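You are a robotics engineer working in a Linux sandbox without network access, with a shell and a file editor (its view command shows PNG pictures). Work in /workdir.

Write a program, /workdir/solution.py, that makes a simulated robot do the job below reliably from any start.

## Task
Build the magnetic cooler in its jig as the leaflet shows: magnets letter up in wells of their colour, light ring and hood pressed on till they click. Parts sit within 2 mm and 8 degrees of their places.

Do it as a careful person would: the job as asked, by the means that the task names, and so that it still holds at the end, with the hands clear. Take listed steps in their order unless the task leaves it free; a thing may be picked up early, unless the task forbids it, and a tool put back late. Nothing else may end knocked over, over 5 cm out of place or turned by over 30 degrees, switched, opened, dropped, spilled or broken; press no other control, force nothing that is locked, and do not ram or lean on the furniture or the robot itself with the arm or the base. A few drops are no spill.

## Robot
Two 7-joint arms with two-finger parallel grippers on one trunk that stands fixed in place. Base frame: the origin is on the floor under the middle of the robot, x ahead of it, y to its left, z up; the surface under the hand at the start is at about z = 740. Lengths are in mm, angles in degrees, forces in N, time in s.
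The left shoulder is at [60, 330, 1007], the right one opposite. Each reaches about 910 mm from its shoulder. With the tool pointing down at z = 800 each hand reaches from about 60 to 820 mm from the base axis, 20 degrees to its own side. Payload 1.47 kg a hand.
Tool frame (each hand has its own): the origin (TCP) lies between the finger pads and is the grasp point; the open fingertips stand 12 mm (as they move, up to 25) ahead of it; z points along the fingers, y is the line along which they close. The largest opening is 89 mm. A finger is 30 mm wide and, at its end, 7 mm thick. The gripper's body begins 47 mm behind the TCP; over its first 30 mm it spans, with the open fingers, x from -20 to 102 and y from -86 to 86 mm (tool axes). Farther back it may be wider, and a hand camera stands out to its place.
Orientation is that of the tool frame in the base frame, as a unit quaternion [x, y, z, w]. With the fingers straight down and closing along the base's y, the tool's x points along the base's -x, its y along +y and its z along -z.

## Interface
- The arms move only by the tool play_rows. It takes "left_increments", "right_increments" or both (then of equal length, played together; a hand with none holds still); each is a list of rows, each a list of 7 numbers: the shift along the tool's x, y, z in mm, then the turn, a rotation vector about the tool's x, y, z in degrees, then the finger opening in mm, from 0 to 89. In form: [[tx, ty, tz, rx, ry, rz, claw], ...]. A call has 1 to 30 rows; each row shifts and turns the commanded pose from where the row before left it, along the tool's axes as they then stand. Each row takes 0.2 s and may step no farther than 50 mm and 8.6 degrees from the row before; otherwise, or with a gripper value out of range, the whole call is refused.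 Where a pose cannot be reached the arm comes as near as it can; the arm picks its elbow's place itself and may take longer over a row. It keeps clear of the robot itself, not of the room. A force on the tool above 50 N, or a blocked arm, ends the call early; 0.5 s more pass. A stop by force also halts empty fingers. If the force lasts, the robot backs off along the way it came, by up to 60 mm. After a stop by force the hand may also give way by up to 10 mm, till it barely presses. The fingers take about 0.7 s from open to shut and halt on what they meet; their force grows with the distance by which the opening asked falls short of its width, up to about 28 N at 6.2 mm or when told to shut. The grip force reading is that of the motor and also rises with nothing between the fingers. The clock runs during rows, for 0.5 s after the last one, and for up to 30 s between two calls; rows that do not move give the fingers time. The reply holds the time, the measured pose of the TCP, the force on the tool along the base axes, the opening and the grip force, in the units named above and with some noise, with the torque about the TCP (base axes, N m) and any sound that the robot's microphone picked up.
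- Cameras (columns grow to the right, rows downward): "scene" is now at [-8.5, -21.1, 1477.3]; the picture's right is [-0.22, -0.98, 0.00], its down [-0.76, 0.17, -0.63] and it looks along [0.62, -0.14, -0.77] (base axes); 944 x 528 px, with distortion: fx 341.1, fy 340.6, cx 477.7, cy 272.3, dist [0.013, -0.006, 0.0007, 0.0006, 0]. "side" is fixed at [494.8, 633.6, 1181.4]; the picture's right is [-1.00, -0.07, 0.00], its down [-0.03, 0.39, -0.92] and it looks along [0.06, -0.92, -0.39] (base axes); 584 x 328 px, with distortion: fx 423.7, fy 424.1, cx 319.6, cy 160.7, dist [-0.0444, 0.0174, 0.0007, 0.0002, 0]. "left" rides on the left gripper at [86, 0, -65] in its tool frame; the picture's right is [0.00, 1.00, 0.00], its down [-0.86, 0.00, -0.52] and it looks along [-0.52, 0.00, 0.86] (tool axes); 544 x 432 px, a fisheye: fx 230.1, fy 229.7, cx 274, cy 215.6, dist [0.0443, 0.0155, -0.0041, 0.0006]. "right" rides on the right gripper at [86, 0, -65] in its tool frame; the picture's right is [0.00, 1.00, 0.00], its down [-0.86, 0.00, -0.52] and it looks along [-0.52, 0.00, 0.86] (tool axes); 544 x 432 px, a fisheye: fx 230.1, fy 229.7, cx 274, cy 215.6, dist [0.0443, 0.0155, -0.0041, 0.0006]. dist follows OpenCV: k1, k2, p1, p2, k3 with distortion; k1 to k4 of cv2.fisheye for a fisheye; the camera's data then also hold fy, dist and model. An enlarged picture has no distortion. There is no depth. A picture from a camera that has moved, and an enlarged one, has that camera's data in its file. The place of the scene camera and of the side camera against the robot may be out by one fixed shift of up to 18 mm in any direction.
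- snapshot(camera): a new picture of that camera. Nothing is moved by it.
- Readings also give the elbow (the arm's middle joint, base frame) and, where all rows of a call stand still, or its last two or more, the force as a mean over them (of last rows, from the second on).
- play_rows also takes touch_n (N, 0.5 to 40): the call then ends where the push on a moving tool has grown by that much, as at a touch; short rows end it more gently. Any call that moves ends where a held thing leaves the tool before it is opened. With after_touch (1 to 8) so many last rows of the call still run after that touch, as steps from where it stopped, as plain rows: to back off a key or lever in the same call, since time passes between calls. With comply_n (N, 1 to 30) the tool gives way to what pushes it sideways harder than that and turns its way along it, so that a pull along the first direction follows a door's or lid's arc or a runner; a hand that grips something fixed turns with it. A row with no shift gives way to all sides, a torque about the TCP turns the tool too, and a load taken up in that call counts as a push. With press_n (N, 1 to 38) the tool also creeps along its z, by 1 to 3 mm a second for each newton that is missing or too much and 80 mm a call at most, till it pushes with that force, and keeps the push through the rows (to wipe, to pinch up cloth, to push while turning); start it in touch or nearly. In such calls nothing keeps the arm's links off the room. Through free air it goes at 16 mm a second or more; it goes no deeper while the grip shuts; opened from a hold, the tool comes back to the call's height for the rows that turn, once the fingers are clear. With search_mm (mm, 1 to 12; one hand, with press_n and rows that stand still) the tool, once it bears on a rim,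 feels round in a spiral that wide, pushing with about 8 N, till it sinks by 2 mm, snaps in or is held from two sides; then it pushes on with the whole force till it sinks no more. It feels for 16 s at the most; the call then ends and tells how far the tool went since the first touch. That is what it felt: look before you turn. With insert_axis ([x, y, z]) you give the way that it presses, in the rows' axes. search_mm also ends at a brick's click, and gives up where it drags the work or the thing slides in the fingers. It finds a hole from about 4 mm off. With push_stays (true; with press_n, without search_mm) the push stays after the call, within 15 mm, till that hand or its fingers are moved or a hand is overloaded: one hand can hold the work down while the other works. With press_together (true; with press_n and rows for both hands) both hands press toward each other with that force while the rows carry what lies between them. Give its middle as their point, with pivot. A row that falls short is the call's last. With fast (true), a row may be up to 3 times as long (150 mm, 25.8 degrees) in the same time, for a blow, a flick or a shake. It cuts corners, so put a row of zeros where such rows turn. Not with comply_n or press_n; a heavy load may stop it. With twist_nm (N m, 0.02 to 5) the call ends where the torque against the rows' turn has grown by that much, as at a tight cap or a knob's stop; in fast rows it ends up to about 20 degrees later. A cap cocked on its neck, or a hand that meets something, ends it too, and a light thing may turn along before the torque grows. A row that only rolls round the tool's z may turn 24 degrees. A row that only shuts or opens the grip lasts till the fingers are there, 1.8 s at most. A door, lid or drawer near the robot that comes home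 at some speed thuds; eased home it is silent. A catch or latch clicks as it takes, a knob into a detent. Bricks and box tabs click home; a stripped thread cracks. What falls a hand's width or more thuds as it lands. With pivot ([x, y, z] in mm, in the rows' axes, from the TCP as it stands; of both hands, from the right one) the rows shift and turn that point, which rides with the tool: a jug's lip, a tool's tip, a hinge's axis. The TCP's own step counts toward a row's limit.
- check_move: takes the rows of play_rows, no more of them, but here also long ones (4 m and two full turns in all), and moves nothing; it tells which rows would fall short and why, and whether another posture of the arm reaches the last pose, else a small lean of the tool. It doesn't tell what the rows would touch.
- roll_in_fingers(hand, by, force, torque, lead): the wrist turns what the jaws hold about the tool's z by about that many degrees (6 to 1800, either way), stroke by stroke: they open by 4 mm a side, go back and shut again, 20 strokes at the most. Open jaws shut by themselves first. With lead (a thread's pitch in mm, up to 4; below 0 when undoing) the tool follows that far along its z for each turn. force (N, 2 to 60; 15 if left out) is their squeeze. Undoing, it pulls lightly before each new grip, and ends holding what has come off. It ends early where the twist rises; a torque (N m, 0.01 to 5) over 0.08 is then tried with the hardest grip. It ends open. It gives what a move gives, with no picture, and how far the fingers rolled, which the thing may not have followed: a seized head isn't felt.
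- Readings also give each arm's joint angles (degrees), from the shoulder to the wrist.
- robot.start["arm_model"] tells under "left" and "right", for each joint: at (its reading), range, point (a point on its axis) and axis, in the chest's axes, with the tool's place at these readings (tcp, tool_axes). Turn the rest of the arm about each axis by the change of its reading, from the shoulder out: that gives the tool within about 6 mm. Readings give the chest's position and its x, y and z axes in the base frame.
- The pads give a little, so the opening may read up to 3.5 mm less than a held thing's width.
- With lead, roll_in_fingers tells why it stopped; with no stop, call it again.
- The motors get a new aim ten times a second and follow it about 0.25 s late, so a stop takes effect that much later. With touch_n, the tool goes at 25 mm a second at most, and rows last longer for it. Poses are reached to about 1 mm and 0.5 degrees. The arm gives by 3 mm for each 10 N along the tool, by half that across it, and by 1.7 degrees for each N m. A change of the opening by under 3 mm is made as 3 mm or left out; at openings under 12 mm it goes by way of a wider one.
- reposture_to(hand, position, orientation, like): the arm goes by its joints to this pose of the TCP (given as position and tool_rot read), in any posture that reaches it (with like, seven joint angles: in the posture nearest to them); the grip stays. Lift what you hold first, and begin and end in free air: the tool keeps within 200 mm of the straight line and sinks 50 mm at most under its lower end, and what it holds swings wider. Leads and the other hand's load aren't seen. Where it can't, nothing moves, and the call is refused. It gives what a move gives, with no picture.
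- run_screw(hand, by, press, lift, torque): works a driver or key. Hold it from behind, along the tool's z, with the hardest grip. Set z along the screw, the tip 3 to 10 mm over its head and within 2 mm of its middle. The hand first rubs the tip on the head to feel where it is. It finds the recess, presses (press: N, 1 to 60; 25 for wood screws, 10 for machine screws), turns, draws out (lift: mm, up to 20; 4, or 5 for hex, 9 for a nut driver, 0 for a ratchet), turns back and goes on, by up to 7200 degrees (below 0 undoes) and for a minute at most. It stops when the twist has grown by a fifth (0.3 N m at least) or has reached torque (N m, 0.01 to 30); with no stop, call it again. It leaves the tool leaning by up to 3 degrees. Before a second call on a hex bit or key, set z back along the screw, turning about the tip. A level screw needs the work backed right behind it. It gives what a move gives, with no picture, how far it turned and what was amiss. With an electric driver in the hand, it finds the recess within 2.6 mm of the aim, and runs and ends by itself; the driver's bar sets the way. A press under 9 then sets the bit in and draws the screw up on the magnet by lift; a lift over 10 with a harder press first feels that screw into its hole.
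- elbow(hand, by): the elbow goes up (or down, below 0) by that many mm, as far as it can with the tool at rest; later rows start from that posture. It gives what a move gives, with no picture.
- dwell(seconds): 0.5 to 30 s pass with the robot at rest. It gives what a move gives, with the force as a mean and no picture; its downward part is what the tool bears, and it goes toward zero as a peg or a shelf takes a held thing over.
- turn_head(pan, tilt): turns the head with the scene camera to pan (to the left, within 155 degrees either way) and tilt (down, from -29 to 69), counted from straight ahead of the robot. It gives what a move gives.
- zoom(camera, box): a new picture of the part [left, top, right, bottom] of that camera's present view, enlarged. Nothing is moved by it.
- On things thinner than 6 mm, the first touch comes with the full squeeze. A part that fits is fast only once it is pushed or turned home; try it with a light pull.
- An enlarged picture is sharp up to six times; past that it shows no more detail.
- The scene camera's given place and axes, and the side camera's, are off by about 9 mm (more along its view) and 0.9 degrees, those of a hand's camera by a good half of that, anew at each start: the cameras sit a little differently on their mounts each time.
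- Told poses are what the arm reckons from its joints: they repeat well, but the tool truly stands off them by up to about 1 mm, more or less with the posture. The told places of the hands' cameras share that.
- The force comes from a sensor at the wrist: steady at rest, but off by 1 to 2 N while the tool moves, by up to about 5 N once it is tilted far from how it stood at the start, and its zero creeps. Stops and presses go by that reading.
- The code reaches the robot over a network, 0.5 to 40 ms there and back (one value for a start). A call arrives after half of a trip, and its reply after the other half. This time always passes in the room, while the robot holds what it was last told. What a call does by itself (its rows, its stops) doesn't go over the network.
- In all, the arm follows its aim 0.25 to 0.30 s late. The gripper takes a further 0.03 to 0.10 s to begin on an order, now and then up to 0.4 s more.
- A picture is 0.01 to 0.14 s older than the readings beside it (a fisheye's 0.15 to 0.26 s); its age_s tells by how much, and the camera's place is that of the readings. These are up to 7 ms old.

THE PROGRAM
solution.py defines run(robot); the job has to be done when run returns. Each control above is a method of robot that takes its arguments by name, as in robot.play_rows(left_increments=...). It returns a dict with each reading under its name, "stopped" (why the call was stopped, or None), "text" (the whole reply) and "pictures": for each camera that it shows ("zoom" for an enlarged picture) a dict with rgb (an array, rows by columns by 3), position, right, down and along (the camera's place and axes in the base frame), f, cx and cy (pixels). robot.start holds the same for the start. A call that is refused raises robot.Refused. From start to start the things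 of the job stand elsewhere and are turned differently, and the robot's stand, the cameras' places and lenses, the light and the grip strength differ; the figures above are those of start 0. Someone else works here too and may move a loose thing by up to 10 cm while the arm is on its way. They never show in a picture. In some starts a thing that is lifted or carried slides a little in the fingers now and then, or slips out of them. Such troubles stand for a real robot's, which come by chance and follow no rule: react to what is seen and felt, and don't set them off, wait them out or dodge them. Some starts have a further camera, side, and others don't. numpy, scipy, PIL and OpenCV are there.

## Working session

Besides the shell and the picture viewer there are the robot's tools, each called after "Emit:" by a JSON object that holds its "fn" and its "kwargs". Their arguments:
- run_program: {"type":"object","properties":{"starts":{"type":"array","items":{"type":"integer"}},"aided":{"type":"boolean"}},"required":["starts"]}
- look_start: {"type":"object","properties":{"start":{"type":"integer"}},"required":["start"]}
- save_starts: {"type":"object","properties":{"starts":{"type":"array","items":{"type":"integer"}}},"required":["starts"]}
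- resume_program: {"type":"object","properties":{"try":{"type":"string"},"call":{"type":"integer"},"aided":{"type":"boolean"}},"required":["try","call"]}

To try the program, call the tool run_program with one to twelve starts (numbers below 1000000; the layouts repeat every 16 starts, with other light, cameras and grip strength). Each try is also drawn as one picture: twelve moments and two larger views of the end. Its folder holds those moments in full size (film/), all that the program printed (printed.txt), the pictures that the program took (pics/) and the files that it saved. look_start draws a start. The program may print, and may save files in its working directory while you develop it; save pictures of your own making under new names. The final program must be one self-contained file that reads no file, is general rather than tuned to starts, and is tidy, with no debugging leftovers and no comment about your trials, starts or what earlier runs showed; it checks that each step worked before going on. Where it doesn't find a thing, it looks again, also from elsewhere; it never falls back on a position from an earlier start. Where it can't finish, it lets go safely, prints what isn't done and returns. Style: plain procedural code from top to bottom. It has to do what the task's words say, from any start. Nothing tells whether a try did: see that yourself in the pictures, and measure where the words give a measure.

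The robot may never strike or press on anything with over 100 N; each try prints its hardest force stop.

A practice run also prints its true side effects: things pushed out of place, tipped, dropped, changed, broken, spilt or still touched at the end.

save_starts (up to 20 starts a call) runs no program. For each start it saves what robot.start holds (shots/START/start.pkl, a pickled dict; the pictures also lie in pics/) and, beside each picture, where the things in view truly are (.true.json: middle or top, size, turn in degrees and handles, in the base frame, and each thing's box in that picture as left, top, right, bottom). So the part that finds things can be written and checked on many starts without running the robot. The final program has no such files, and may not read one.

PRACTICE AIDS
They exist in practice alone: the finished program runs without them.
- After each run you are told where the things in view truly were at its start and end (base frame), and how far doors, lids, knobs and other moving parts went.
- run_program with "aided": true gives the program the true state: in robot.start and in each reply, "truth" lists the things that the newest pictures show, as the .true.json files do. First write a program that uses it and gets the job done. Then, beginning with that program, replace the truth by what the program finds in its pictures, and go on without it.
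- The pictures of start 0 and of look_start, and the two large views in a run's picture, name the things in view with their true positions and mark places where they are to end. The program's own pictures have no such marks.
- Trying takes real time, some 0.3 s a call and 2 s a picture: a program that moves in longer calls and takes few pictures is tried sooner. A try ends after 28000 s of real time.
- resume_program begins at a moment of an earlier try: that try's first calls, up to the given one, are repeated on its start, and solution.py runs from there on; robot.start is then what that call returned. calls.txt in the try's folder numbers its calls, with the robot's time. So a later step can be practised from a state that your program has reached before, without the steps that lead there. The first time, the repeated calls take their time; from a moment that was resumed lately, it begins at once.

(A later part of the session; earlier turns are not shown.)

```bash
cd /workdir && cat src/d_pictures.py src/e_moving.py
```

```text
# ---------------------------------------------------------------- pictures

def camera_pose(data):
    pose = shift(*data["position"])
    pose[:3, :3] = Rotation.from_matrix(np.array([data["right"], data["down"], data["along"]]).T).as_matrix()
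    return pose


NOMINAL_MOUNT = camera_pose(dict(position=(86, 0, -65), right=Y, down=(-0.8557, 0, -0.5174), along=(-0.5174, 0, 0.8557)))


def edges_in(rgb):
    """An image with its colour gradients and their noise."""
    smooth = cv2.GaussianBlur(rgb, (0, 0), 1.1)
    slopes = [cv2.Sobel(smooth, cv2.CV_32F, 1 - axis, axis, scale=1 / 8) for axis in (0, 1)]
    return dict(rgb=rgb, slopes=slopes, grain=max(np.median(np.hypot(length(slopes[0]), length(slopes[1]))[::3, ::3]), 0.3))


def picture_of(data, hand=None):
    """A picture with its camera's pose and what stands in front of the lens."""
    picture = dict(edges_in(np.asarray(data["rgb"], np.float32)), f=data["f"], middle=np.array([data["cx"], data["cy"]]),
                   pose=camera_pose(data), fingers=[])
    if hand:
        tool = picture["pose"] @ inverse(NOMINAL_MOUNT)
        solids = finger_solids(opening_of(hand)) + [box((-20, 22), (-70, 70), (-80, -44))]
        picture.update(tool=tool, pose=tool @ cell["mount"][hand], fingers=moved(solids, tool))
    return picture


def project(picture, points):
    local = to_local(picture["pose"], points)
    return picture["f"] * local[..., :2] / np.maximum(local[..., 2:], 1) + picture["middle"]


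def sample(image, pixels):
    pixels = np.clip(pixels, -9999, 9999).astype(np.float32)
    return cv2.remap(image, pixels[..., 0], pixels[..., 1], cv2.INTER_LINEAR)


def in_frame(picture, pixels, border=3):
    return ((pixels > border) & (pixels < np.array(picture["rgb"].shape[1::-1]) - 1 - border)).all(-1)


def photograph(hand, point, radius):
    """An enlarged picture, from a hand's camera, of a ball of that radius round the point."""
    lens = cell["lens"][hand]
    local = to_local(measured(hand) @ cell["mount"][hand], point)
    half = max(radius * length(local) / local[2] ** 2, 0.2)
    sides = local[:2] / local[2] + half * np.array([[-1, 0], [0, -1], [1, 0], [0, 1]])
    angles = np.arctan(length(sides))
    bent = angles * np.polyval([*lens["dist"][::-1], 1], angles ** 2)
    pixels = lens["f"] * unit(sides) * bent[:, None] + [lens["cx"], lens["cy"]]
    size = np.array(np.shape(lens["rgb"])[1::-1])
    low = np.clip(np.floor([pixels[0, 0], pixels[1, 1]]), 0, size - 40)
    high = np.clip(np.ceil([pixels[2, 0], pixels[3, 1]]), low + 40, size)
    time.sleep(0.25)  # a picture is older than the readings, and must not show the arm still moving
    reply = cell["robot"].zoom(camera=hand, box=[int(value) for value in (*low, *high)])
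    return picture_of(reply["pictures"]["zoom"], hand)


# ---------------------------------------------------------------- fitting models to pictures

# How far a pose may be in doubt: in every way, as it stands upright, or as it does so at a known level.
FREE = (5, 5, 5, 20, 20, 20)
UPRIGHT = (5, 5, 5, 0.001, 0.001, 20)
LEVEL = (20, 20, 0.001, 0.001, 0.001, 5)


def traced(picture, model, pose, others):
    """The model's visible edge points, and the edges' normals in the picture."""
    points, tangents = outline(model, pose, picture["pose"][:3, 3], [*others, *picture["fingers"]])
    pixels = project(picture, to_world(pose, points))
    along = unit(project(picture, to_world(pose, points + 0.1 * tangents)) - pixels)
    inside = in_frame(picture, pixels)
    return points[inside], along[inside, ::-1] * [1, -1]


def edges_across(picture, pixels, normals, reach):
    """Offsets and weights of the edges that cross each normal within so many pixels."""
    steps = np.arange(-np.ceil(reach), np.ceil(reach) + 1)
    lines = pixels[:, None] + steps[:, None] * normals[:, None]
    along = normals[:, ::-1] * [-1, 1]
    dx, dy = (sum(sample(slope, lines + k * along[:, None]) for k in (-2.5, 0, 2.5)) / 3 for slope in picture["slopes"])
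    across, askew = (length(dx * way[:, None, :1] + dy * way[:, None, 1:]) for way in (normals, along))
    before, peak, after = across[:, :-2], across[:, 1:-1], across[:, 2:]
    found = (peak > before) & (peak >= after) & (peak > 2.5 * askew[:, 1:-1])
    offsets = steps[1:-1] + found * 0.5 * (after - before) / np.maximum(2 * peak - before - after, 1e-6)
    peak = found * peak
    return offsets, np.clip(peak / picture["grain"] / 2.5 - 0.5, 0, 1) * np.sqrt(peak / (peak.max(1, keepdims=True) + 1e-6))


def settle(scene, doubts, widths):
    """Finds the numbers with which scene(numbers) lies on the pictures' edges.

    The scene is a list of (picture, model, pose, other solids). Each number is expected within its doubt of zero.
    Edges attract over each of the widths in turn. Returns the numbers and the share of the outline that was seen.
    """
    numbers, doubts = np.zeros(len(doubts)), np.array(doubts, float)
    for width in widths:
        views = scene(numbers)
        varied = [scene(numbers + 0.01 * row) for row in np.eye(len(numbers))]
        terms = []
        for index, (picture, model, pose, others) in enumerate(views):
            points, normals = traced(picture, model, pose, others)
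            if len(points) < 5:
                continue
            pixels = project(picture, to_world(pose, points))
            moves = [project(view[index][0], to_world(view[index][2], points)) - pixels for view in varied]
            spread = max(width * picture["f"] / to_local(picture["pose"], pose[:3, 3])[2], 0.8)
            terms.append(((np.array(moves) * normals).sum(-1).T / 0.01, spread,
                          *edges_across(picture, pixels, normals, 3.5 * spread + 2)))
        if not terms:
            return numbers, 0.0
        change = np.zeros(len(numbers))
        for _ in range(8):
            matrix, pull, seen = np.diag(1 / doubts ** 2), -numbers / doubts ** 2, []
            for slope, spread, offsets, weights in terms:
                near = weights * np.exp(-0.5 * ((offsets - (slope @ change)[:, None]) / spread) ** 2)
                total = near.sum(1) + 1e-9
                # Neighbouring edge points share their errors, so several count as one.
                trust = total / (total + 0.15) / spread ** 2 / 2
                matrix += (slope.T * trust) @ slope
                pull += (slope.T * trust) @ ((near * offsets).sum(1) / total)
                seen.append(near.max(1))
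            change = np.linalg.solve(matrix, pull)
        numbers = numbers + change
    return numbers, np.concatenate(seen).mean()


def refine(model, pictures, pose, doubts, others=(), blur=0.6, axes=np.eye(3)):
    """The pose nearby that fits the pictures best, and the share of the outline that was seen."""
    def posed(numbers):
        return nudged(pose, np.r_[axes @ numbers[:3], axes @ numbers[3:6]])

    def scene(numbers):
        # The told poses are a little off, and differently so for each picture.
        slack = numbers[6:].reshape(-1, 3)
        slack = slack - slack.mean(0)
        return [(picture, model, shift(*off) @ posed(numbers), others) for picture, off in zip(pictures, slack)]

    change, seen = settle(scene, [*doubts] + [0.15] * 3 * len(pictures), narrowing(blur))
    return posed(change), seen


def narrowing(blur):
    return np.geomspace(blur, 0.12, int(np.log(blur / 0.12) / 0.36) + 1)


def edge_field(picture, blur):
    """Edge strength, levelled, as a complex number that points at twice the angle of the edge's normal."""
    slope = picture["slopes"][0] + 1j * picture["slopes"][1]
    energy = (np.abs(slope) ** 2).sum(-1)
    field = (slope ** 2).sum(-1) / (cv2.dilate(energy, np.ones((5, 5))) + (3 * picture["grain"]) ** 2)
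    return (cv2.GaussianBlur(field.real, (0, 0), blur) + 1j * cv2.GaussianBlur(field.imag, (0, 0), blur)).astype(np.complex64)


def best_fit(model, pictures, guesses, shifts, doubts, others=(), tries=4):
    """Tries every guess with every shift, and refines the most promising ones. Poses inside other things count for less."""
    fields = [edge_field(picture, 0.45 * model["step"] * picture["f"] / to_local(picture["pose"], guesses[0][:3, 3])[2])
              for picture in pictures]
    ranked = []
    for pose in guesses:
        scores = np.zeros(len(shifts))
        for picture, field in zip(pictures, fields):
            points, normals = traced(picture, model, shift(z=shifts[:, 2].max()) @ pose, others)
            some = np.linspace(0, len(points) - 1, min(len(points), 100)).astype(int)
            pixels = np.rint(project(picture, to_world(pose, points[some]) + shifts[:, None])).astype(int)
            found = field[pixels[..., 1].clip(0, field.shape[0] - 1), pixels[..., 0].clip(0, field.shape[1] - 1)]
            scores += (found @ ((normals[some] @ [1, -1j]) ** 2).astype(np.complex64)).real / (len(some) + 10)
        for _ in range(tries if len(guesses) < tries else 1):
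            best = scores.argmax()
            ranked.append((scores[best], shift(*shifts[best]) @ pose))
            scores[length(shifts - shifts[best]) < 1.6 * model["step"]] = -1
    ranked.sort(key=lambda entry: -entry[0])
    fits = [refine(model, pictures, pose, doubts, others, 0.6 * model["step"]) for _, pose in ranked[:tries]]
    sunk = [max(-gap(others, to_world(pose, model["points"])).min() - 2, 0) for pose, _ in fits]
    return max(((pose, seen - 0.08 * depth) for (pose, seen), depth in zip(fits, sunk)), key=lambda fit: fit[1])


def lattice(reach, step, levels=(0,)):
    ticks = np.arange(-round(reach / step), round(reach / step) + 1) * step
    return np.array([p for p in itertools.product(ticks, ticks, levels) if np.hypot(p[0], p[1]) <= reach + step / 2])


# ---------------------------------------------------------------- moving about

def parts_named(name):
    return [part for part in cell["parts"] if part["name"] == name]


def off_centre(points):
    """How far points lie from the axis of the assembly."""
    return length((points - cell["shell"][:3, 3])[..., :2])


def assembly():
    return [dict(model=SHELL, pose=cell["shell"])] + [part for part in cell["parts"] if part["fitted"]]


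def surroundings(but=None):
    solids = moved(BENCH, cell["pallet"]) + moved(SHELL["solids"], cell["shell"])
    for part in cell["parts"]:
        if part is not but:
            solids += moved(part["model"]["solids"], part["pose"])
    return solids


def obstacles(hand, but=None):
    resting_hand = moved([tube(0, 120, -30, 400)], shift(*rest_pose(other(hand))[:3, 3]))
    return surroundings(but) + moved([NEXT_WORK_PLACE, cell["leaflet"]], cell["pallet"]) + resting_hand


def room(pose, points, solids):
    """The least gap between the posed points and the solids; more than 10 mm is not told apart."""
    points = to_world(pose, points)
    middles = np.array([solid["pose"][:3, 3] for solid in solids])
    sizes = length(np.array([solid["half"] for solid in solids]))
    near = cdist(middles, points).min(1) < sizes + 10
    return gap(list(itertools.compress(solids, near)), points).min()


def lowest(pose, points):
    return to_world(pose, points)[:, 2].min()


def highest(part):
    return to_world(part["pose"], part["model"]["points"])[:, 2].max()


def top_of_assembly():
    return max(highest(piece) for piece in assembly())


def within_reach(hand, pose, spare=10):
    return 20 < attitude(hand, pose)[0] < 340 and spare_reach(hand, pose) > spare


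def bring_out(hand):
    """One hand works at a time, while the other one rests. With no hand named, both rest."""
    last = cell["working"]
    if last and last != hand:
        travel(last, rest_pose(last))
    cell["working"] = hand


def travel(hand, goal, claw=None):
    """Goes to a pose in the air: straight if that is clear, or else up, across and down, as low as may be."""
    bring_out(hand)
    claw = cell["claw"][hand] if claw is None else claw
    start, load = cell["aim"][hand], cell["held"]
    points = hand_points(round(max(claw, opening_of(hand))))
    if load:
        points = np.concatenate([points, to_world(load["grip"], load["model"]["points"])])
    else:
        points = np.concatenate([points, hand_points(round(min(claw, opening_of(hand))))])
    solids = obstacles(hand, load)
    middle = to_world(cell["pallet"], -60 * X)
    for inward, height in itertools.product((0, 70, 150), (-99, 36, 50, 65, 150)):
        ends = [shift(z=max(middle[2] + height - lowest(pose, points), 0)) @ pose for pose in (start, goal)]
        across = [shift(*inward * heading(bearing(middle - pose[:3, 3]))) @ pose for pose in ends if inward] + ends[1:]
        poses = way_through(hand, ends[0], across, 12, 12)
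        low = length(difference(goal, start)[:2]) > 20 and min(lowest(pose, points) for pose in poses) < middle[2] + 30
        if not low and all(spare_reach(hand, pose) > 0 and room(pose, points, solids) > 3 for pose in poses):
            break
    else:
        raise Trouble(f"the {hand} hand has no clear way")
    if ends[0][2, 3] > start[2, 3] + 1:
        go(hand, ends[0], step=15)
    go(hand, *across, step=30 if load else 45, claw=claw)
    if ends[1][2, 3] > goal[2, 3] + 0.1 and go(hand, goal, step=5, touch=6):
        raise Trouble(f"the {hand} hand met something on its way down")


def view_pose(hand, point, spin, back, height, leans=(0, 10, 20, 30)):
    """A clear pose, with about that spin, that has the point so far toward the camera and so far ahead of the TCP."""
    solids = obstacles(hand)
    sideways = heading(bearing(point - cell["shoulder"][hand]) - 90)
    options = itertools.product(range(-300, 301, 20), leans, (0, 20, 40))
    for more_spin, lean, more_height in sorted(options, key=lambda option: abs(option[0]) + 3 * option[1] + 2 * option[2]):
        pose = tool_pose(hand, point, spin + more_spin, lean * sideways) @ shift(-back, 0, -height - more_height)
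        if 0 < spin + more_spin < 360 and within_reach(hand, pose) and room(pose, hand_points(WIDE), solids) > 9:
            return pose
    raise Trouble(f"the {hand} hand has no room to look")


def look_at(hand, point, radius, spin, back, height):
    travel(hand, view_pose(hand, point, spin, back, height), WIDE)
    return photograph(hand, point, radius)
```

```bash
cd /workdir && cat src/f_finding.py src/g_inspect.py
```

```text
# ---------------------------------------------------------------- finding things

def top_view(pictures, frame, xs, ys):
    """The pictures laid onto the xy plane of a frame, and the place of each pixel in that frame."""
    places = np.stack(np.broadcast_arrays(xs[:, None], ys, 0.0), -1)
    view = np.zeros(places.shape, np.float32)
    nearest = np.full(places.shape[:2], np.inf)
    for picture in pictures:
        pixels = project(picture, to_world(frame, places))
        size = np.array(picture["rgb"].shape[1::-1]) - 1
        outward = np.abs(pixels / size - 0.5).max(-1)
        view[outward < nearest] = sample(picture["rgb"], pixels.clip(0, size))[outward < nearest]
        nearest = np.minimum(nearest, outward)
    return view, places


def tinge(rgb, hue):
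    """How strong a hue is in each pixel. Red lies at 0, blue at 120, green at 210 and yellow at 280."""
    level = np.log(rgb + 10)
    red, blue = level[..., 0] - level[..., 1], level[..., 2] - level[..., 1]
    cos, sin = heading(hue)[:2].tolist()
    return red * cos + blue * sin - np.abs(blue * cos - red * sin)


def disc(diameter):
    return cv2.getStructuringElement(cv2.MORPH_ELLIPSE, (int(diameter) | 1,) * 2)


def opened(image, diameter):
    """The image without what is bright and narrower than the diameter."""
    return cv2.morphologyEx(image, cv2.MORPH_OPEN, disc(diameter))


def find_pallet():
    """Finds the green pallet with the head's camera, and tells the picture that shows it."""
    lens = cell["lens"]["scene"]
    middle, size = np.array([lens["cx"], lens["cy"]]), np.array(np.shape(lens["rgb"])[1::-1])
    corners = np.clip(middle + lens["f"] * np.array([[-0.9, -0.6], [0.9, 0.5]]), 0, size)
    for pan, tilt in ((0, 50), (-25, 50), (25, 50), (0, 62), (0, 38)):
        cell["robot"].turn_head(pan=pan, tilt=tilt)
        time.sleep(0.25)
        picture = picture_of(cell["robot"].zoom(camera="scene", box=corners.astype(int).ravel().tolist())["pictures"]["zoom"])
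        guesses = []
        for yaw in range(-44, 45, 4):
            frame = shift(z=TABLE_LEVEL + PALLET_THICKNESS) @ turn(yaw * Z)
            view, places = top_view([picture], frame, np.arange(0, 1100, 5), np.arange(-900, 900, 5))
            green = np.log(view + 10) @ [-1, 2, -1]
            contrast = cv2.blur(green, (125, 65)) - cv2.blur(green, (135, 75))
            guesses.append((contrast.max(), frame @ shift(*places.reshape(-1, 3)[contrast.argmax()])))
        contrast, pose = max(guesses, key=lambda guess: guess[0])
        cell["pallet"], seen = refine(PALLET, [picture], pose, LEVEL, blur=8)
        note('pallet', contrast, seen, cell['pallet'][:3, 3], bearing(cell['pallet'][:3, 0]))  #dev
        if contrast > 0.035:
            return picture
    raise Trouble("the pallet can't be found")


def find_leaflet(picture):
    """The room that the leaflet takes, in the pallet's frame: it leans back from a line behind the pallet."""
    frame = cell["pallet"] @ shift(z=-PALLET_THICKNESS)
    view, places = top_view([picture], frame, np.arange(176, 420, 2), np.arange(-400, 400, 2))
    light = view.min(-1).astype(np.uint8)
    white = opened(cv2.threshold(light, 0, 1, cv2.THRESH_OTSU)[1], 5) > 0
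    feet = places[white.argmax(0), np.arange(white.shape[1])][white.any(0)]
    lines = []
    for yaw in range(-25, 26):
        local = to_local(turn(yaw * Z), feet)
        lines += [(local[np.abs(local[:, 0] - depth) < 3], yaw) for depth in local[::10, 0]]
    line, yaw = max(lines, key=lambda entry: len(entry[0]), default=([], 0))
    if len(line) < 60:
        line, yaw = np.array([[190, 0, 0]]), 0
    # It may go on behind something else at either end, up to its whole width.
    first, last = np.percentile(line[:, 1], [3, 97])
    sheet = box((0, 200), (min(first - 15, last - 420), max(last + 15, first + 420)), (0, 330))
    return moved([sheet], turn(yaw * Z) @ shift(line[:, 0].mean() - 8, 0, -PALLET_THICKNESS) @ turn(33 * Y))[0]


def roundness(field, inner, outer):
    """How far the edges between two radii run round each pixel, on the worse half of the way round."""
    offsets = np.add.outer(1j * np.arange(-outer, outer + 1), np.arange(-outer, outer + 1))
    scores = []
    for sector in range(8):
        band = (np.abs(offsets) >= inner) & (np.abs(offsets) <= outer) & (np.angle(offsets, deg=True) % 360 // 45 == sector)
        kernel = band * np.exp(2j * np.angle(offsets)) / band.sum()
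        scores.append(cv2.filter2D(field.real, -1, kernel.real) + cv2.filter2D(field.imag, -1, kernel.imag))
    return np.sort(scores, 0)[:4].mean(0)


def likeness(view):
    """How much each square millimetre of a top view, of twice that fineness, looks like the middle of each part."""
    def soft(image, blur):
        return cv2.GaussianBlur(image, (0, 0), blur)

    def blob(image, least, most):
        image = opened(cv2.morphologyEx(image, cv2.MORPH_CLOSE, disc(5)), least)
        return soft(image - opened(image, most), least / 3)

    colour = {name: tinge(soft(view, 2)[::2, ::2], model["hue"]).clip(0, 0.5) for name, model in PARTS.items() if "hue" in model}
    # Where copper glares it looks yellow or white.
    warm = np.maximum(colour["copper block"], colour["ring fan"])
    field = edge_field(edges_in(np.log(view + 10) * 100), 0.5)
    rim, grille, fins = (roundness(*band)[::2, ::2] for band in ((field, 48, 64), (field, 22, 46), (-field, 14, 34)))
    white = blob(opened(np.log(soft(view, 0.8).min(-1) + 10), 19)[::2, ::2], 11, 25)
    return {"ring fan": blob(colour["ring fan"], 24, 61),
            "grille hood": grille,
            "light ring": rim,
            "heat sink": fins,
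            "red magnet": blob(colour["red magnet"], 7, 25),
            "blue magnet": blob(colour["blue magnet"], 7, 25),
            "copper block": blob(warm, 13, 35) + white * (0.1 + 2 * soft(warm, 8)),
            "cooling tile": white}


def overview(wander):
    """Pictures of each half of the pallet, taken from high above by the hand on that side."""
    views = {}
    for hand, side in sorted(zip(HANDS, (1, -1)), key=lambda pair: pair[0] != cell["working"]):
        point = to_world(cell["pallet"], [0, side * 215, 0] + cell["dice"].uniform(-wander, wander, 3) * (X + Y))
        travel(hand, view_pose(hand, point, (side * 90 - bearing(point - cell["shoulder"][hand])) % 360, 0, 275), WIDE)
        views[hand] = [photograph(hand, to_world(cell["pallet"], np.array([x, side * y, 0])), 76)
                       for x in (-140, 0, 140) for y in (45, 175, 320)]
    return views


def survey(views):
    """Notes where the loose parts are."""
    for hand, picture in [(hand, picture) for hand in HANDS for picture in views[hand]]:
        picture["pose"] = picture["tool"] @ cell["mount"][hand]
    frame, halves = cell["pallet"] @ shift(z=8), []
    for hand, side in zip(HANDS, (1, -1)):
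        view, places = top_view(views[hand], frame, np.arange(-230, 230, 0.5), side * 170 + np.arange(-230, 230, 0.5))
        places = places[::2, ::2]
        weight = (side * places[..., 1] > -12) * np.clip(2 - gap(PALLET["solids"], places) / 30, 0.3, 1)
        weight *= gap([NEXT_WORK_PLACE, cell["leaflet"]], places - PALLET_THICKNESS * Z) > 8
        places = to_world(frame, places)
        halves.append((likeness(view), weight, places, views[hand][0]["pose"][:3, 3]))
    cell["parts"] = [part for part in cell["parts"] if part["fitted"]]
    taken = []
    for name in halves[0][0]:
        model = PARTS[name]
        for _ in range(model.get("count", 1) - len(parts_named(name))):
            peaks = []
            for scores, weight, places, eye in halves:
                score = scores[name] * weight * (1 - 0.7 * (off_centre(places) < 45 + model["width"] / 2))
                for point, width in taken + [(part["pose"][:3, 3], model["width"]) for part in parts_named(name)]:
                    score *= 1 - 0.9 * (length((places - point)[..., :2]) < (width + model["width"]) / 2 + 5)
                for point in cell["misses"][name]:
                    score *= 1 - 0.5 * (length((places - point)[..., :2]) < model["width"] / 2 + 12)
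                peaks.append((score.max(), places.reshape(-1, 3)[score.argmax()], eye))
            _, point, eye = max(peaks, key=lambda peak: peak[0])
            taken.append((point, model["width"]))
            beside = gap(PALLET["solids"], to_local(frame, point)) > 2
            top = cell["pallet"][2, 3] - beside * PALLET_THICKNESS + (off_centre(point) < 50) * JIG_HEIGHT + model["height"]
            point = eye + (point - eye) * (eye[2] - top) / (eye[2] - point[2])
            cell["parts"].append(dict(name=name, model=model, pose=shift(*point - model["height"] / 2 * Z),
                                      fitted=False, presses=0))
            found(name, _, point, halves, taken)  #dev


# ---------------------------------------------------------------- close looks

def solve_mount(hand, sightings, level_doubt):
    """Sets the camera's mount and the shell's pose so that all sightings of the shell agree."""
    shell = cell["shell"]

    def misfit(numbers):
        mount = NOMINAL_MOUNT @ nudged(np.eye(4), numbers)
        errors = [difference(tool @ mount @ seen, nudged(shell, numbers[6:])) / 0.3 for tool, seen in sightings]
        return np.r_[np.ravel(errors), numbers / [5, 5, 8, 0.5, 0.5, 0.5, 30, 30, level_doubt, 0.05, 0.05, 10]]

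    result = least_squares(misfit, np.zeros(12), loss="soft_l1", f_scale=2)
    cell["mount"][hand] = NOMINAL_MOUNT @ nudged(np.eye(4), result.x)
    cell["shell"] = nudged(shell, result.x[6:])
    note('mount', hand, result.x, np.abs(result.fun).max())  #dev


def feel_jig(hand):
    """The level of the jig's top, felt with the fingertips."""
    middle = cell["shell"][:3, 3]
    away = bearing(middle - cell["shoulder"][hand])
    points = hand_points(14)
    poses = [tool_pose(hand, middle - 47 * heading(away), attitude(hand, rest_pose(hand))[0], lean * heading(away - 90))
             for lean in range(0, 40, 2)]
    pose = next((pose for pose in poses if within_reach(hand, shift(z=60) @ pose)), None)
    if pose is None:
        raise Trouble(f"the {hand} hand doesn't reach the jig")
    pose = shift(*pose[:3, 3] - to_world(pose, tip_reach(14) * Z)) @ pose
    travel(hand, shift(z=24) @ pose, 14)
    for depth, step in ((20, 2.0), (5, 0.5)):
        if not go(hand, shift(z=-depth) @ pose, step=step, touch=2.5):
            raise Trouble("the jig isn't where it was seen")
        level, pose = lowest(measured(hand), points), cell["aim"][hand]
        note('touch', hand, level)  #dev
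        go(hand, shift(z=2.5) @ pose)
    return level


def calibrate(hand):
    """Finds out how the hand's camera sits, from views all round the shell and a touch on the jig."""
    sightings = []
    for spin, back, height in ((320, 80, 120), (320, 0, 70), (230, 0, 65), (140, 0, 65), (140, 70, 80), (230, 70, 110)):
        shell = cell["shell"]
        picture = look_at(hand, shell[:3, 3], 36 if sightings else 55, spin if hand == "right" else 360 - spin, back, height)
        shifts = lattice(10, 1, (-4, 0, 4)) if len(sightings) > 2 else lattice(24, 1, range(-16, 17, 4))
        pose, seen = best_fit(SHELL, [picture], [shell], shifts, (5, 5, 5, 1, 1, 5), tries=3)
        note('cal', hand, seen)  #dev
        if seen > 0.35:
            sightings.append((picture["tool"], inverse(picture["pose"]) @ pose))
            solve_mount(hand, sightings, 1)
    if len(sightings) < 4:
        raise Trouble("the shell isn't where it was seen")
    cell["shell"] = put_at(cell["shell"], [*cell["shell"][:2, 3], feel_jig(hand)])
    solve_mount(hand, sightings, 0.03)
    cell["pallet"] = put_at(cell["pallet"], cell["shell"][:3, 3]) @ shift(*-SHELL_PLACE[:3, 3])


def sight_assembly(pictures):
    """Notes where the assembly stands, since it has some play in the jig."""
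    pieces = assembly()
    fronts = [[solid for part in cell["parts"] if part is not piece for solid in moved(part["model"]["solids"], part["pose"])]
              + (moved(SHELL["solids"], cell["shell"]) if piece is not pieces[0] else []) for piece in pieces]

    def motion(x, y, z, yaw):
        return nudged(cell["shell"], np.array([x, y, z, 0, 0, yaw])) @ inverse(cell["shell"])

    def scene(numbers):
        views = [dict(picture, pose=inverse(motion(*numbers)) @ picture["pose"]) for picture in pictures]
        return [(view, piece["model"], piece["pose"], front) for view in views for piece, front in zip(pieces, fronts)]

    (x, y, z, yaw), seen = settle(scene, (1.5, 1.5, 0.1, 2), narrowing(0.9))
    note('  assembly', seen, np.array([x, y, z, yaw]))  #dev
    peek(pictures[-1:], SHELL, motion(x, y, z, yaw) @ cell['shell'], moved(fronts[0], motion(x, y, z, yaw)), 'assembly')  #dev
    if seen > 0.3:
        for piece in pieces:
            piece["pose"] = motion(x, y, 0, yaw) @ piece["pose"]
        cell["shell"] = pieces[0]["pose"]


def resting_poses(model, point, tilts):
    """The ways in which a part may rest at the pallet's level with those tilts."""
    poses, looks = [], model["looks"]
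    for tilt in tilts:
        ways = np.linspace(0, 360, max(1, round(36 * np.sin(np.radians(tilt)))), endpoint=False)
        spins = [0]
        if looks and (tilt % 180 == 0 or looks < 90):
            spins = np.linspace(0, looks, max(3, looks // 10), endpoint=False)
        elif looks:
            spins = (-10, 0, 10)
        for way, spin in itertools.product(ways, spins):
            pose = turn(way * Z) @ turn(tilt * X) @ turn(spin * Z)
            poses.append(put_at(pose, [*point[:2], cell["pallet"][2, 3] - lowest(pose, model["points"])]))
    return poses


def facing(pose, picture):
    """The angle under which a picture shows a part's top."""
    return angle_between(pose[:3, 2], picture["pose"][:3, 3] - pose[:3, 3])


def top_is_marked(model, pose, picture, others):
    """Whether the face taken for the top shows a letter or a pocket; None if it is hidden."""
    points = lattice(12, 0.25)
    points = to_world(pose, points[gap(model["solids"], points) < (-0.9 if model["looks"] else -1.05)] + model["height"] / 2 * Z)
    points = points[~hidden([*others, *picture["fingers"]], points, picture["pose"][:3, 3])]
    if facing(pose, picture) > 66 or len(points) < 6 * model["width"] ** 2:
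        return None
    slopes = [length(sample(slope, project(picture, points)[None])) for slope in picture["slopes"]]
    note('marked', facing(pose, picture), np.percentile(np.hypot(*slopes), 96) / picture["grain"])  #dev
    return np.percentile(np.hypot(*slopes), 96) > 4 * picture["grain"]


def right_way_up(hand, part, pose, pictures):
    """A magnet and the block have the same outline either way up; the marks on their top tell."""
    model, others = part["model"], surroundings(part)
    both = [pose, pose @ turn(180 * X)]
    for side in [*both, None]:
        for picture, guess in itertools.product(pictures[::-1], (0, 1)):
            marked = top_is_marked(model, both[guess], picture, others)
            if marked is not None:
                return both[guess if marked else 1 - guess]
        if side is not None:
            spin = (bearing(-side[:3, 2]) - bearing(pose[:3, 3] - cell["shoulder"][hand])) % 360
            pictures.append(look_at(hand, pose[:3, 3], 20, spin, -30, 55))
    raise Trouble(f"can't see which way up the {part['name']} lies")


def has_its_colour(model, pose, pictures):
    if "hue" not in model:
        return True
    colours = [sample(picture["rgb"], project(picture, to_world(pose, 0.8 * model["points"]))[None]) for picture in pictures]
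    note('colour', np.percentile(tinge(np.array(colours), model["hue"]), 75))  #dev
    return np.percentile(tinge(np.array(colours), model["hue"]), 75) > 0.08


def locate(part, pictures, reach):
    """The part's pose in close pictures, looked for that far round its noted place, and the share that was seen."""
    model, point, others = part["model"], part["pose"][:3, 3], surroundings(part)
    nearby = lattice(3, 0.75, np.arange(-3, 4))
    fits = [best_fit(model, pictures, [part["pose"]], nearby, FREE, others, 2)]
    levels = [-PALLET_THICKNESS, 0, POST_HEIGHT]
    if off_centre(point) < 50:
        levels = [0, *np.arange(JIG_HEIGHT, top_of_assembly() - cell["pallet"][2, 3] + 1.5, 1.3 * model["step"])]
    for tilts in ([0], range(10, 91, 10) if model["width"] < 20 else range(8, 50, 8)):
        if max(seen for _, seen in fits) < 0.85 * model["shows"]:
            fits.append(best_fit(model, pictures, resting_poses(model, point, tilts),
                                 lattice(reach, model["step"], levels), FREE, others, 3 + len(tilts)))
    pose, seen = max(fits, key=lambda fit: fit[1])
    o = [tilt_of(pose), *[f[1] for f in fits]]  #dev
    # A slight tilt is believed only if it fits clearly better than none.
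    if tilt_of(pose) < 10:
        upright = nudged(pose, np.r_[0, 0, 0, swing(pose[:3, 2], Z)])
        level = best_fit(model, pictures, [upright], nearby / 2, UPRIGHT, others, 3)
        o += [level[1]]  #dev
        if level[1] > seen - 0.025:
            pose, seen = level
    cell['o'] = np.array(o)  #dev
    return pose, seen


def inspect(hand, part, luck):
    """Measures a part's pose from two close views. Tells the pictures if it is there."""
    model, point, others = part["model"], part["pose"][:3, 3], surroundings(part)
    reach, pictures = 8 + model["width"] / 3, []
    middle, radius = point, model["width"] / 2 + reach + 3
    if off_centre(point) < 27:
        middle, radius = np.r_[cell["shell"][:2, 3], point[2]], 38
    spin = attitude(hand, cell["aim"][hand])[0] + luck * cell["dice"].uniform(-70, 70)
    for back, height in ((86, 70), (0, 60)):
        pictures.append(look_at(hand, middle, radius, spin, back, height))
        spin = attitude(hand, cell["aim"][hand])[0]
    pose, seen = locate(part, pictures, reach)
    note('inspect', hand, part['name'], cell['o'], pose[:3, 3], tilt_of(pose), truth(pose))  #dev
    peek(pictures, model, pose, others, part['name'])  #dev
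    enough = 0.45 if off_centre(pose[:3, 3]) < 27 else 0.72 - 0.07 * luck
    if seen < enough * model["shows"] or not has_its_colour(model, pose, pictures):
        return None
    if model.get("marked"):
        righted = right_way_up(hand, part, pose, pictures)
        if righted is not pose:
            pose, _ = refine(model, pictures, righted, FREE, others)
    part["pose"] = pose
    return pictures


def check_fitted(pictures):
    """Takes back the parts that no longer sit right; a finger that brushes one can leave it wedged aslant."""
    for part in cell["parts"]:
        model, seat, others = part["model"], part["pose"], surroundings(part)
        if part["fitted"]:
            leaning = [nudged(seat, np.r_[0.6 * heading(way - 90) + 1.2 * Z, 14 * heading(way)]) for way in range(0, 360, 45)]
            pose, seen = refine(model, pictures, seat, FREE, others, 0.4)
            if seen < 0.8 * model["shows"]:
                pose, seen = best_fit(model, pictures, [seat, *leaning], lattice(0.7, 0.7), FREE, others, 3)
            note('  fitted', part['name'], seen, difference(pose, seat)[:3], tilt_of(pose))  #dev
            if tilt_of(pose) > 6 or seen < 0.35 * model["shows"]:
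                part.update(fitted=False, presses=0)
```

```bash
cd /workdir && cat src/h_handling.py
```

```text
# ---------------------------------------------------------------- choosing a grasp

def grasps(part, holds, pitches):
    """Ways to hold a part: the part's pose in the tool frame, and its width between the fingers."""
    model, pose = part["model"], part["pose"]
    if model["looks"] == 90:
        yaws = np.arange(0, 360, 90)
    else:
        level_line = np.cross(Z, pose[:3, 2]) if tilt_of(pose) % 180 > 8 else cell["pallet"][:3, 0]
        yaws = bearing(level_line @ pose[:3, :3]) + np.arange(0, 360, 15)
    sides = [(turn(yaw * Z), model["width"]) for yaw in yaws]
    sides += [(turn(yaws[0] * Z) @ turn(way * X), model["height"]) for way in (-90, 90) if len(pitches) > 1]
    for (side, width), pitch in itertools.product(sides, pitches):
        centred = shift(z=model["band"] - model["height"] / 2) @ side @ DOWN @ turn(pitch * Y)
        axes = (pose @ centred)[2]
        if axes[2] < -0.72 and abs(axes[1]) < 0.3:
            for offset, level in holds:
                yield inverse(centred @ shift(-offset, 0, model["band"] - level - tip_reach(width))), width


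def grasp_is_clear(hand, part, grip, width, slack, solids):
    tool = part["pose"] @ inverse(grip)
    margin = slack - 1
    return (within_reach(hand, tool, 14)
            and room(tool, hand_points(width, margin), solids) > 0.5
            and all(room(tool @ shift(z=-back), hand_points(width + 2 * slack, margin), solids) > 0.5 for back in (0, 8, 20)))


def obstacles_round(hand, part):
    """The obstacles, set level with what the part rests on, since the arm's told level wanders a little."""
    foot = lowest(part["pose"], part["model"]["points"]) - cell["pallet"][2, 3]
    error = wrapped(foot, PALLET_THICKNESS)
    return moved(obstacles(hand, part), shift(z=error if abs(error) < 1.5 and foot < 14 else 0))


def free_seats(part):
    """The poses in which a part may end."""
    model, shell = part["model"], cell["shell"]
    places = {"red magnet": WELLS[0::2], "blue magnet": WELLS[1::2]}.get(part["name"], [np.zeros(3)])
    seats = [shell @ shift(*place + (model["seat"] + model["height"] / 2) * Z) for place in places]
    taken = [each["pose"][:3, 3] for each in cell["parts"] if each["fitted"] and each["name"] == part["name"]]
    return [seat @ turn(yaw * Z) for seat in seats if all(length(seat[:3, 3] - point) > 5 for point in taken)
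            for yaw in range(0, 360, model["looks"] or 15)]


def best_seat(hand, part, grip, solids):
    """The seat that suits this grip best, if the fingers have room at any."""
    model, options = part["model"], []
    spin = attitude(hand, part["pose"] @ inverse(grip))[0]
    for seat in free_seats(part):
        tool = shift(z=model.get("drops", -0.7) + 0.7) @ seat @ inverse(grip)
        if within_reach(hand, tool, 8):
            last_spin = attitude(hand, tool)[0]
            options.append((abs(last_spin - spin) + 3 * max(abs(last_spin - 180) - 100, 0), seat, tool))
    for _, seat, tool in sorted(options, key=lambda option: option[0]):
        if room(tool, hand_points(model["width"] + 3), solids) > 0.3:
            return seat
    return None


def plan_fitting(hand, part, luck):
    """A grasp with which this hand can take the part straight to its seat."""
    model, solids, built = part["model"], obstacles_round(hand, part), obstacles(hand, part)
    spin = attitude(hand, cell["aim"][hand])[0]

    def cost(grasp):
        tool = part["pose"] @ inverse(grasp[0])
        return abs(attitude(hand, tool)[0] - spin) + 300 * abs(tool[2, 1]) + 100 * luck * cell["dice"].random()

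    for slack, hold in itertools.product((4, 2), model["holds"]):
        for grip, width in sorted(grasps(part, [hold], [0]), key=cost):
            if grasp_is_clear(hand, part, grip, width, slack, solids):
                if not model["looks"]:
                    squared = turn(-bearing(grip[1]) * Z + 90 * Z)
                    part["pose"], grip = part["pose"] @ inverse(squared), grip @ inverse(squared)
                seat = best_seat(hand, part, grip, built)
                if seat is not None:
                    return dict(grip=grip, width=width, slack=slack, seat=seat)
                break
    return None


def free_spots(hand, part):
    """Places on the pallet with room to put a part down, the handiest first."""
    spots = to_world(cell["pallet"], np.array(list(itertools.product(range(-90, 61, 15), range(-225, 226, 15), [2.0]))))
    solids = surroundings(part)[len(BENCH):] + moved(MAGNET_SEATS, cell["pallet"])
    space = gap(solids, spots) - part["model"]["width"] / 2
    distances = [length(spots[:, :2] - cell["shoulder"][each][:2]) for each in (hand, other(hand))]
    cost = (length(spots - cell["shell"][:3, 3]) / 10 + length(spots - part["pose"][:3, 3]) / 20 - np.minimum(space, 50)
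            + np.maximum(distances[0] - 660, 0) + np.maximum(distances[1] - 660, 0) / 3)
    return [spots[index] - 2 * Z for index in np.argsort(cost) if space[index] > 12]


def place_to_put_down(hand, part, tool, grip, width, pitch):
    """The tool's pose as it sets the part on a free spot, with that pitch."""
    points = np.concatenate([to_world(grip, part["model"]["points"]), hand_points(width)])
    solids, side = obstacles(hand, part), 1 if hand == "right" else -1
    for spot, spin in itertools.product(free_spots(hand, part)[:32:4], (45, 0, -45, 90, -90)):
        last = tool_pose(hand, spot, 180 + side * spin) @ turn(pitch * Y)
        last = shift(*(spot - (last @ grip)[:3, 3])[:2], spot[2] - lowest(last, points)) @ last
        if (within_reach(hand, last) and room(shift(z=4) @ last, hand_points(width + 10, 5), solids) > 1
                and can_follow(hand, [tool, last])):
            return last
    return None


def plan_moving(hand, part, luck):
    """A grasp and a place to put the part down, as near to upright as one move can get it."""
    model, solids = part["model"], obstacles_round(hand, part)
    levels = [level for level in model["band"] + np.arange(-5.4, 3) if level < model["height"] - 3.2]
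    pitches = np.arange(-30, 66, 5)
    attitudes = np.array([DOWN @ turn(pitch * Y) for pitch in pitches])
    options = []
    for grip, width in grasps(part, list(itertools.product((0, -9, 9, -12, 12), levels)), range(0, 360, 10)):
        tool = part["pose"] @ inverse(grip)
        tilts = np.degrees(np.arccos(np.clip(attitudes[:, 2, :3] @ grip[:3, 2], -1, 1)))
        feet, tips = ((attitudes[:, 2, :3] @ points.T).min(1) for points in (to_world(grip, model["points"]), hand_points(width)))
        falls = np.maximum(feet - tips + 0.7, 0)
        # Let go with a small tilt, a part rights itself; with a large one it ends on its side or on its head.
        costs = np.where(tilts < 36, tilts, np.where(tilts < 122, 150 + abs(tilts - 90), 500 - tilts)) + 12 * falls + abs(pitches) / 4
        bite = tip_reach(width) - to_world(grip, (model["band"] - model["height"] / 2) * Z)[2]
        cost = (costs.min() + angle_between(tool[:3, 2], -Z) / 3 + 80 * abs(tool[2, 1]) + abs(grip[0, 3]) / 2
                + 1.3 * (5.4 - bite) ** 2 + 20 * luck * cell["dice"].random())
        options += [(cost + 25 * (slack < 4), grip, width, slack, pitches[costs.argmin()]) for slack in (4, 2)]
    clear = (option for option in sorted(options, key=lambda option: option[0]) if grasp_is_clear(hand, part, *option[1:4], solids))
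    for _, grip, width, slack, pitch in itertools.islice(clear, 40):
        tool = part["pose"] @ inverse(grip)
        last = place_to_put_down(hand, part, tool, grip, width, pitch) if can_follow(hand, [tool]) else None
        if last is not None:
            note('plan_moving', _, grip[:3, 3], width, slack, pitch, attitude(hand, tool), tilt_of(last @ grip))  #dev
            return dict(grip=grip, width=width, slack=slack, last=last)
    return None


# ---------------------------------------------------------------- handling

def pick(hand, part, plan):
    model, grip, width = part["model"], plan["grip"], plan["width"]
    back = tip_reach(width) - to_world(grip, model["points"])[:, 2].min() + 7
    travel(hand, part["pose"] @ inverse(grip) @ shift(z=-back), width + 2 * plan["slack"])
    picture = photograph(hand, part["pose"][:3, 3], model["width"] / 2 + 8)
    pose, seen = refine(model, [picture], part["pose"], (1, 1, 0.05, 0.1, 0.1, 0.3), surroundings(part))
    note('pick', hand, part['name'], seen, difference(pose, part['pose']), grip[:3, 3], attitude(hand, cell['aim'][hand]))  #dev
    peek([picture], model, pose, surroundings(part), 'pick')  #dev
    if seen < 0.3:
        raise Trouble(f"the {part['name']} is no longer there")
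    tool = pose @ inverse(grip)
    if not go(hand, tool @ shift(z=-5), tool, step=2.5, touch=3):
        steady(hand, tool)
    if length(difference(tool, measured(hand))[:3]) > 1.5:
        raise Trouble(f"the fingers didn't get round the {part['name']}")
    part["grip"] = inverse(measured(hand)) @ pose
    part["grip"][1, 3] = grip[1, 3]
    cell["held"], cell["snapped"], part["presses"] = part, False, 0
    set_fingers(hand, width - SQUEEZE)
    note('  closed', opening_of(hand), cell['reply'][hand + '_grip_force'], force_on(hand))  #dev
    check_hold(hand)


def is_holding(hand):
    return opening_of(hand) > cell["claw"][hand] + 2.2


def check_hold(hand):
    if not is_holding(hand):
        raise Trouble(f"the {cell['held']['name']} isn't in the fingers")


def let_go(hand, slack):
    part, cell["held"] = cell["held"], None
    part["pose"] = measured(hand) @ part["grip"]
    set_fingers(hand, min(round(opening_of(hand) + 2 * slack), WIDE))
    go(hand, shift(z=part["model"]["height"] + 4) @ cell["aim"][hand], step=6)


def put_down(hand, last):
    travel(hand, shift(z=14) @ last)
    check_hold(hand)
    go(hand, shift(z=-2) @ last, step=1.2, touch=3)
    let_go(hand, 5)


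def take_aim(hand, part, seat):
    """The tool's pose with the part in its seat, from a picture of the held part over the assembly."""
    check_hold(hand)
    model, middle = part["model"], cell["shell"][:3, 3]
    rise = (measured(hand) @ part["grip"])[2, 3] - middle[2]
    picture = photograph(hand, middle + rise / 2 * Z, 33 + rise / 3)
    tool, seat = picture["tool"], inverse(cell["shell"]) @ seat
    part["pose"], seen = refine(model, [picture], tool @ part["grip"], (1, 0.5, 0.15, 0.3, 3, 1), axes=tool[:3, :3])
    slide = difference(inverse(tool) @ part["pose"], part["grip"])
    note('  held', seen, slide, opening_of(hand))  #dev
    peek([picture], model, part['pose'], (), 'held')  #dev
    if seen < 0.55 * model["shows"] or length(slide[:3]) > 1.8 or length(slide[3:5]) > 7:
        raise Trouble(f"the {part['name']} has slid in the fingers")
    part["grip"] = inverse(tool) @ part["pose"]
    sight_assembly([picture])
    return cell["shell"] @ seat @ inverse(part["grip"])


def feel_in(hand, level, caught, reach, force, way=0.0):
    """Lowers the hand to about that level. On a rim it feels round, first that way, till it sinks. Tells whether it did."""
    unloaded, last = force_on(hand), np.zeros(3)
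    bear_down(hand, 4, level - 1.5, unloaded)
    low = max(level + caught, measured(hand)[2, 3] - 0.75)
    o = [measured(hand)[2, 3] - level]  #dev
    for corner in (X, X + Y, Y - X, -X - Y, X - Y, X, 0 * X):
        if reach and measured(hand)[2, 3] > low:
            creep(hand, reach * to_world(turn(way * Z), corner - last))
            last = corner
            o += [measured(hand)[2, 3] - level]  #dev
    bear_down(hand, 5, level - 1.5, unloaded)
    sunk = measured(hand)[2, 3] < low
    o += [measured(hand)[2, 3] - level]  #dev
    if sunk:
        bear_down(hand, force, level - 1 - force / 12, unloaded)
    note('  feel_in', np.array(o), sunk, measured(hand)[2, 3] - level, force_on(hand) - unloaded, opening_of(hand))  #dev
    return sunk


def insert(hand, part, seat):
    model = part["model"]
    hover = top_of_assembly() + 5 - lowest(seat, model["points"])
    travel(hand, shift(z=hover + 6) @ seat @ inverse(part["grip"]))
    checkpoint('insert ' + part['name'], seat=seat)  #dev
    seat, way = inverse(cell["shell"]) @ seat, 1 if attitude(hand, cell["aim"][hand])[0] < 180 else -1
    # The heat sink's square socket is hidden under it, so each turn that looks the same is tried.
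    yaws = [*range(0, model["keyed"], model["looks"])] if "keyed" in model else [0]
    for count, yaw in enumerate(yaws + yaws[::-1] * ("keyed" in model)):
        turned = cell["shell"] @ seat @ turn(way * yaw * Z)
        go(hand, shift(z=hover) @ turned @ inverse(part["grip"]), step=3, touch=4)
        goal = take_aim(hand, part, turned)
        low = model["rim"] + 2.5
        for height in (hover - 2, low) if hover > low + 4.5 else (low,):
            go(hand, shift(z=height) @ goal, step=1.5, touch=4)
            steady(hand, shift(z=height) @ goal)
        sunk = feel_in(hand, goal[2, 3], model["caught"], model["feels"] * (1 + 0.7 * (count >= len(yaws))), 5)
        note('  insert', part['name'], yaw, difference(measured(hand), goal), truth(goal @ part['grip'], hand))  #dev
        if sunk or "keyed" not in model:
            let_go(hand, 1.5)
            return
        creep(hand, 5 * Z)
    parts_named("cooling tile")[0]["fitted"] = False
    raise Trouble(f"the {part['name']} doesn't go onto the tile")


def press(hand, part, seat):
    """Pushes on a part that is nearly in its seat: on its top, or on its shoulder with the fingers round its lip."""
    model, solids = part["model"], obstacles(hand, part)
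    opening, level = model.get("pressed", (6, model["height"]))
    slack = 7 * (level < model["height"])
    if slack:
        seat = put_at(seat, [*part["pose"][:2, 3], seat[2, 3]])
    middle = to_world(seat, (level - model["height"] / 2 + tip_reach(opening)) * Z)
    spin = attitude(hand, cell["aim"][hand])[0] + 60 * part["presses"]
    part["presses"] += 1
    options = itertools.product(lattice(0 if slack else 4, 2), range(25, 340, 5))
    tools = (tool_pose(hand, middle + offset, each)
             for offset, each in sorted(options, key=lambda option: 50 * length(option[0]) + abs(wrapped(option[1] - spin))))
    tool = next((tool for tool in tools
                 if within_reach(hand, tool, 8) and room(shift(z=1) @ tool, hand_points(opening), solids) > 0.9), None)
    if tool is None:
        raise Trouble(f"the fingers have no room over the {part['name']}")
    above = shift(z=highest(part) - highest(dict(part, pose=seat)) + (0.8 if slack else 4)) @ tool
    travel(hand, shift(z=9) @ above, opening + slack)
    go(hand, above, step=1.5, touch=4)
    steady(hand, above)
    if slack:
        set_fingers(hand, opening - SQUEEZE)
    if "pressed" in model:
        bear_down(hand, 43, tool[2, 3] - 4, force_on(hand))
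    else:
        feel_in(hand, tool[2, 3], 0.6, 1.6, 9, bearing(part["pose"][:3, 2]))
    creep(hand, difference(measured(hand), cell["aim"][hand])[:3])
    note('  pressed', difference(measured(hand), tool)[:3], force_on(hand))  #dev
    if slack:
        set_fingers(hand, opening + slack)
    creep(hand, 4 * Z)
    go(hand, shift(z=12) @ cell["aim"][hand], step=6)
```

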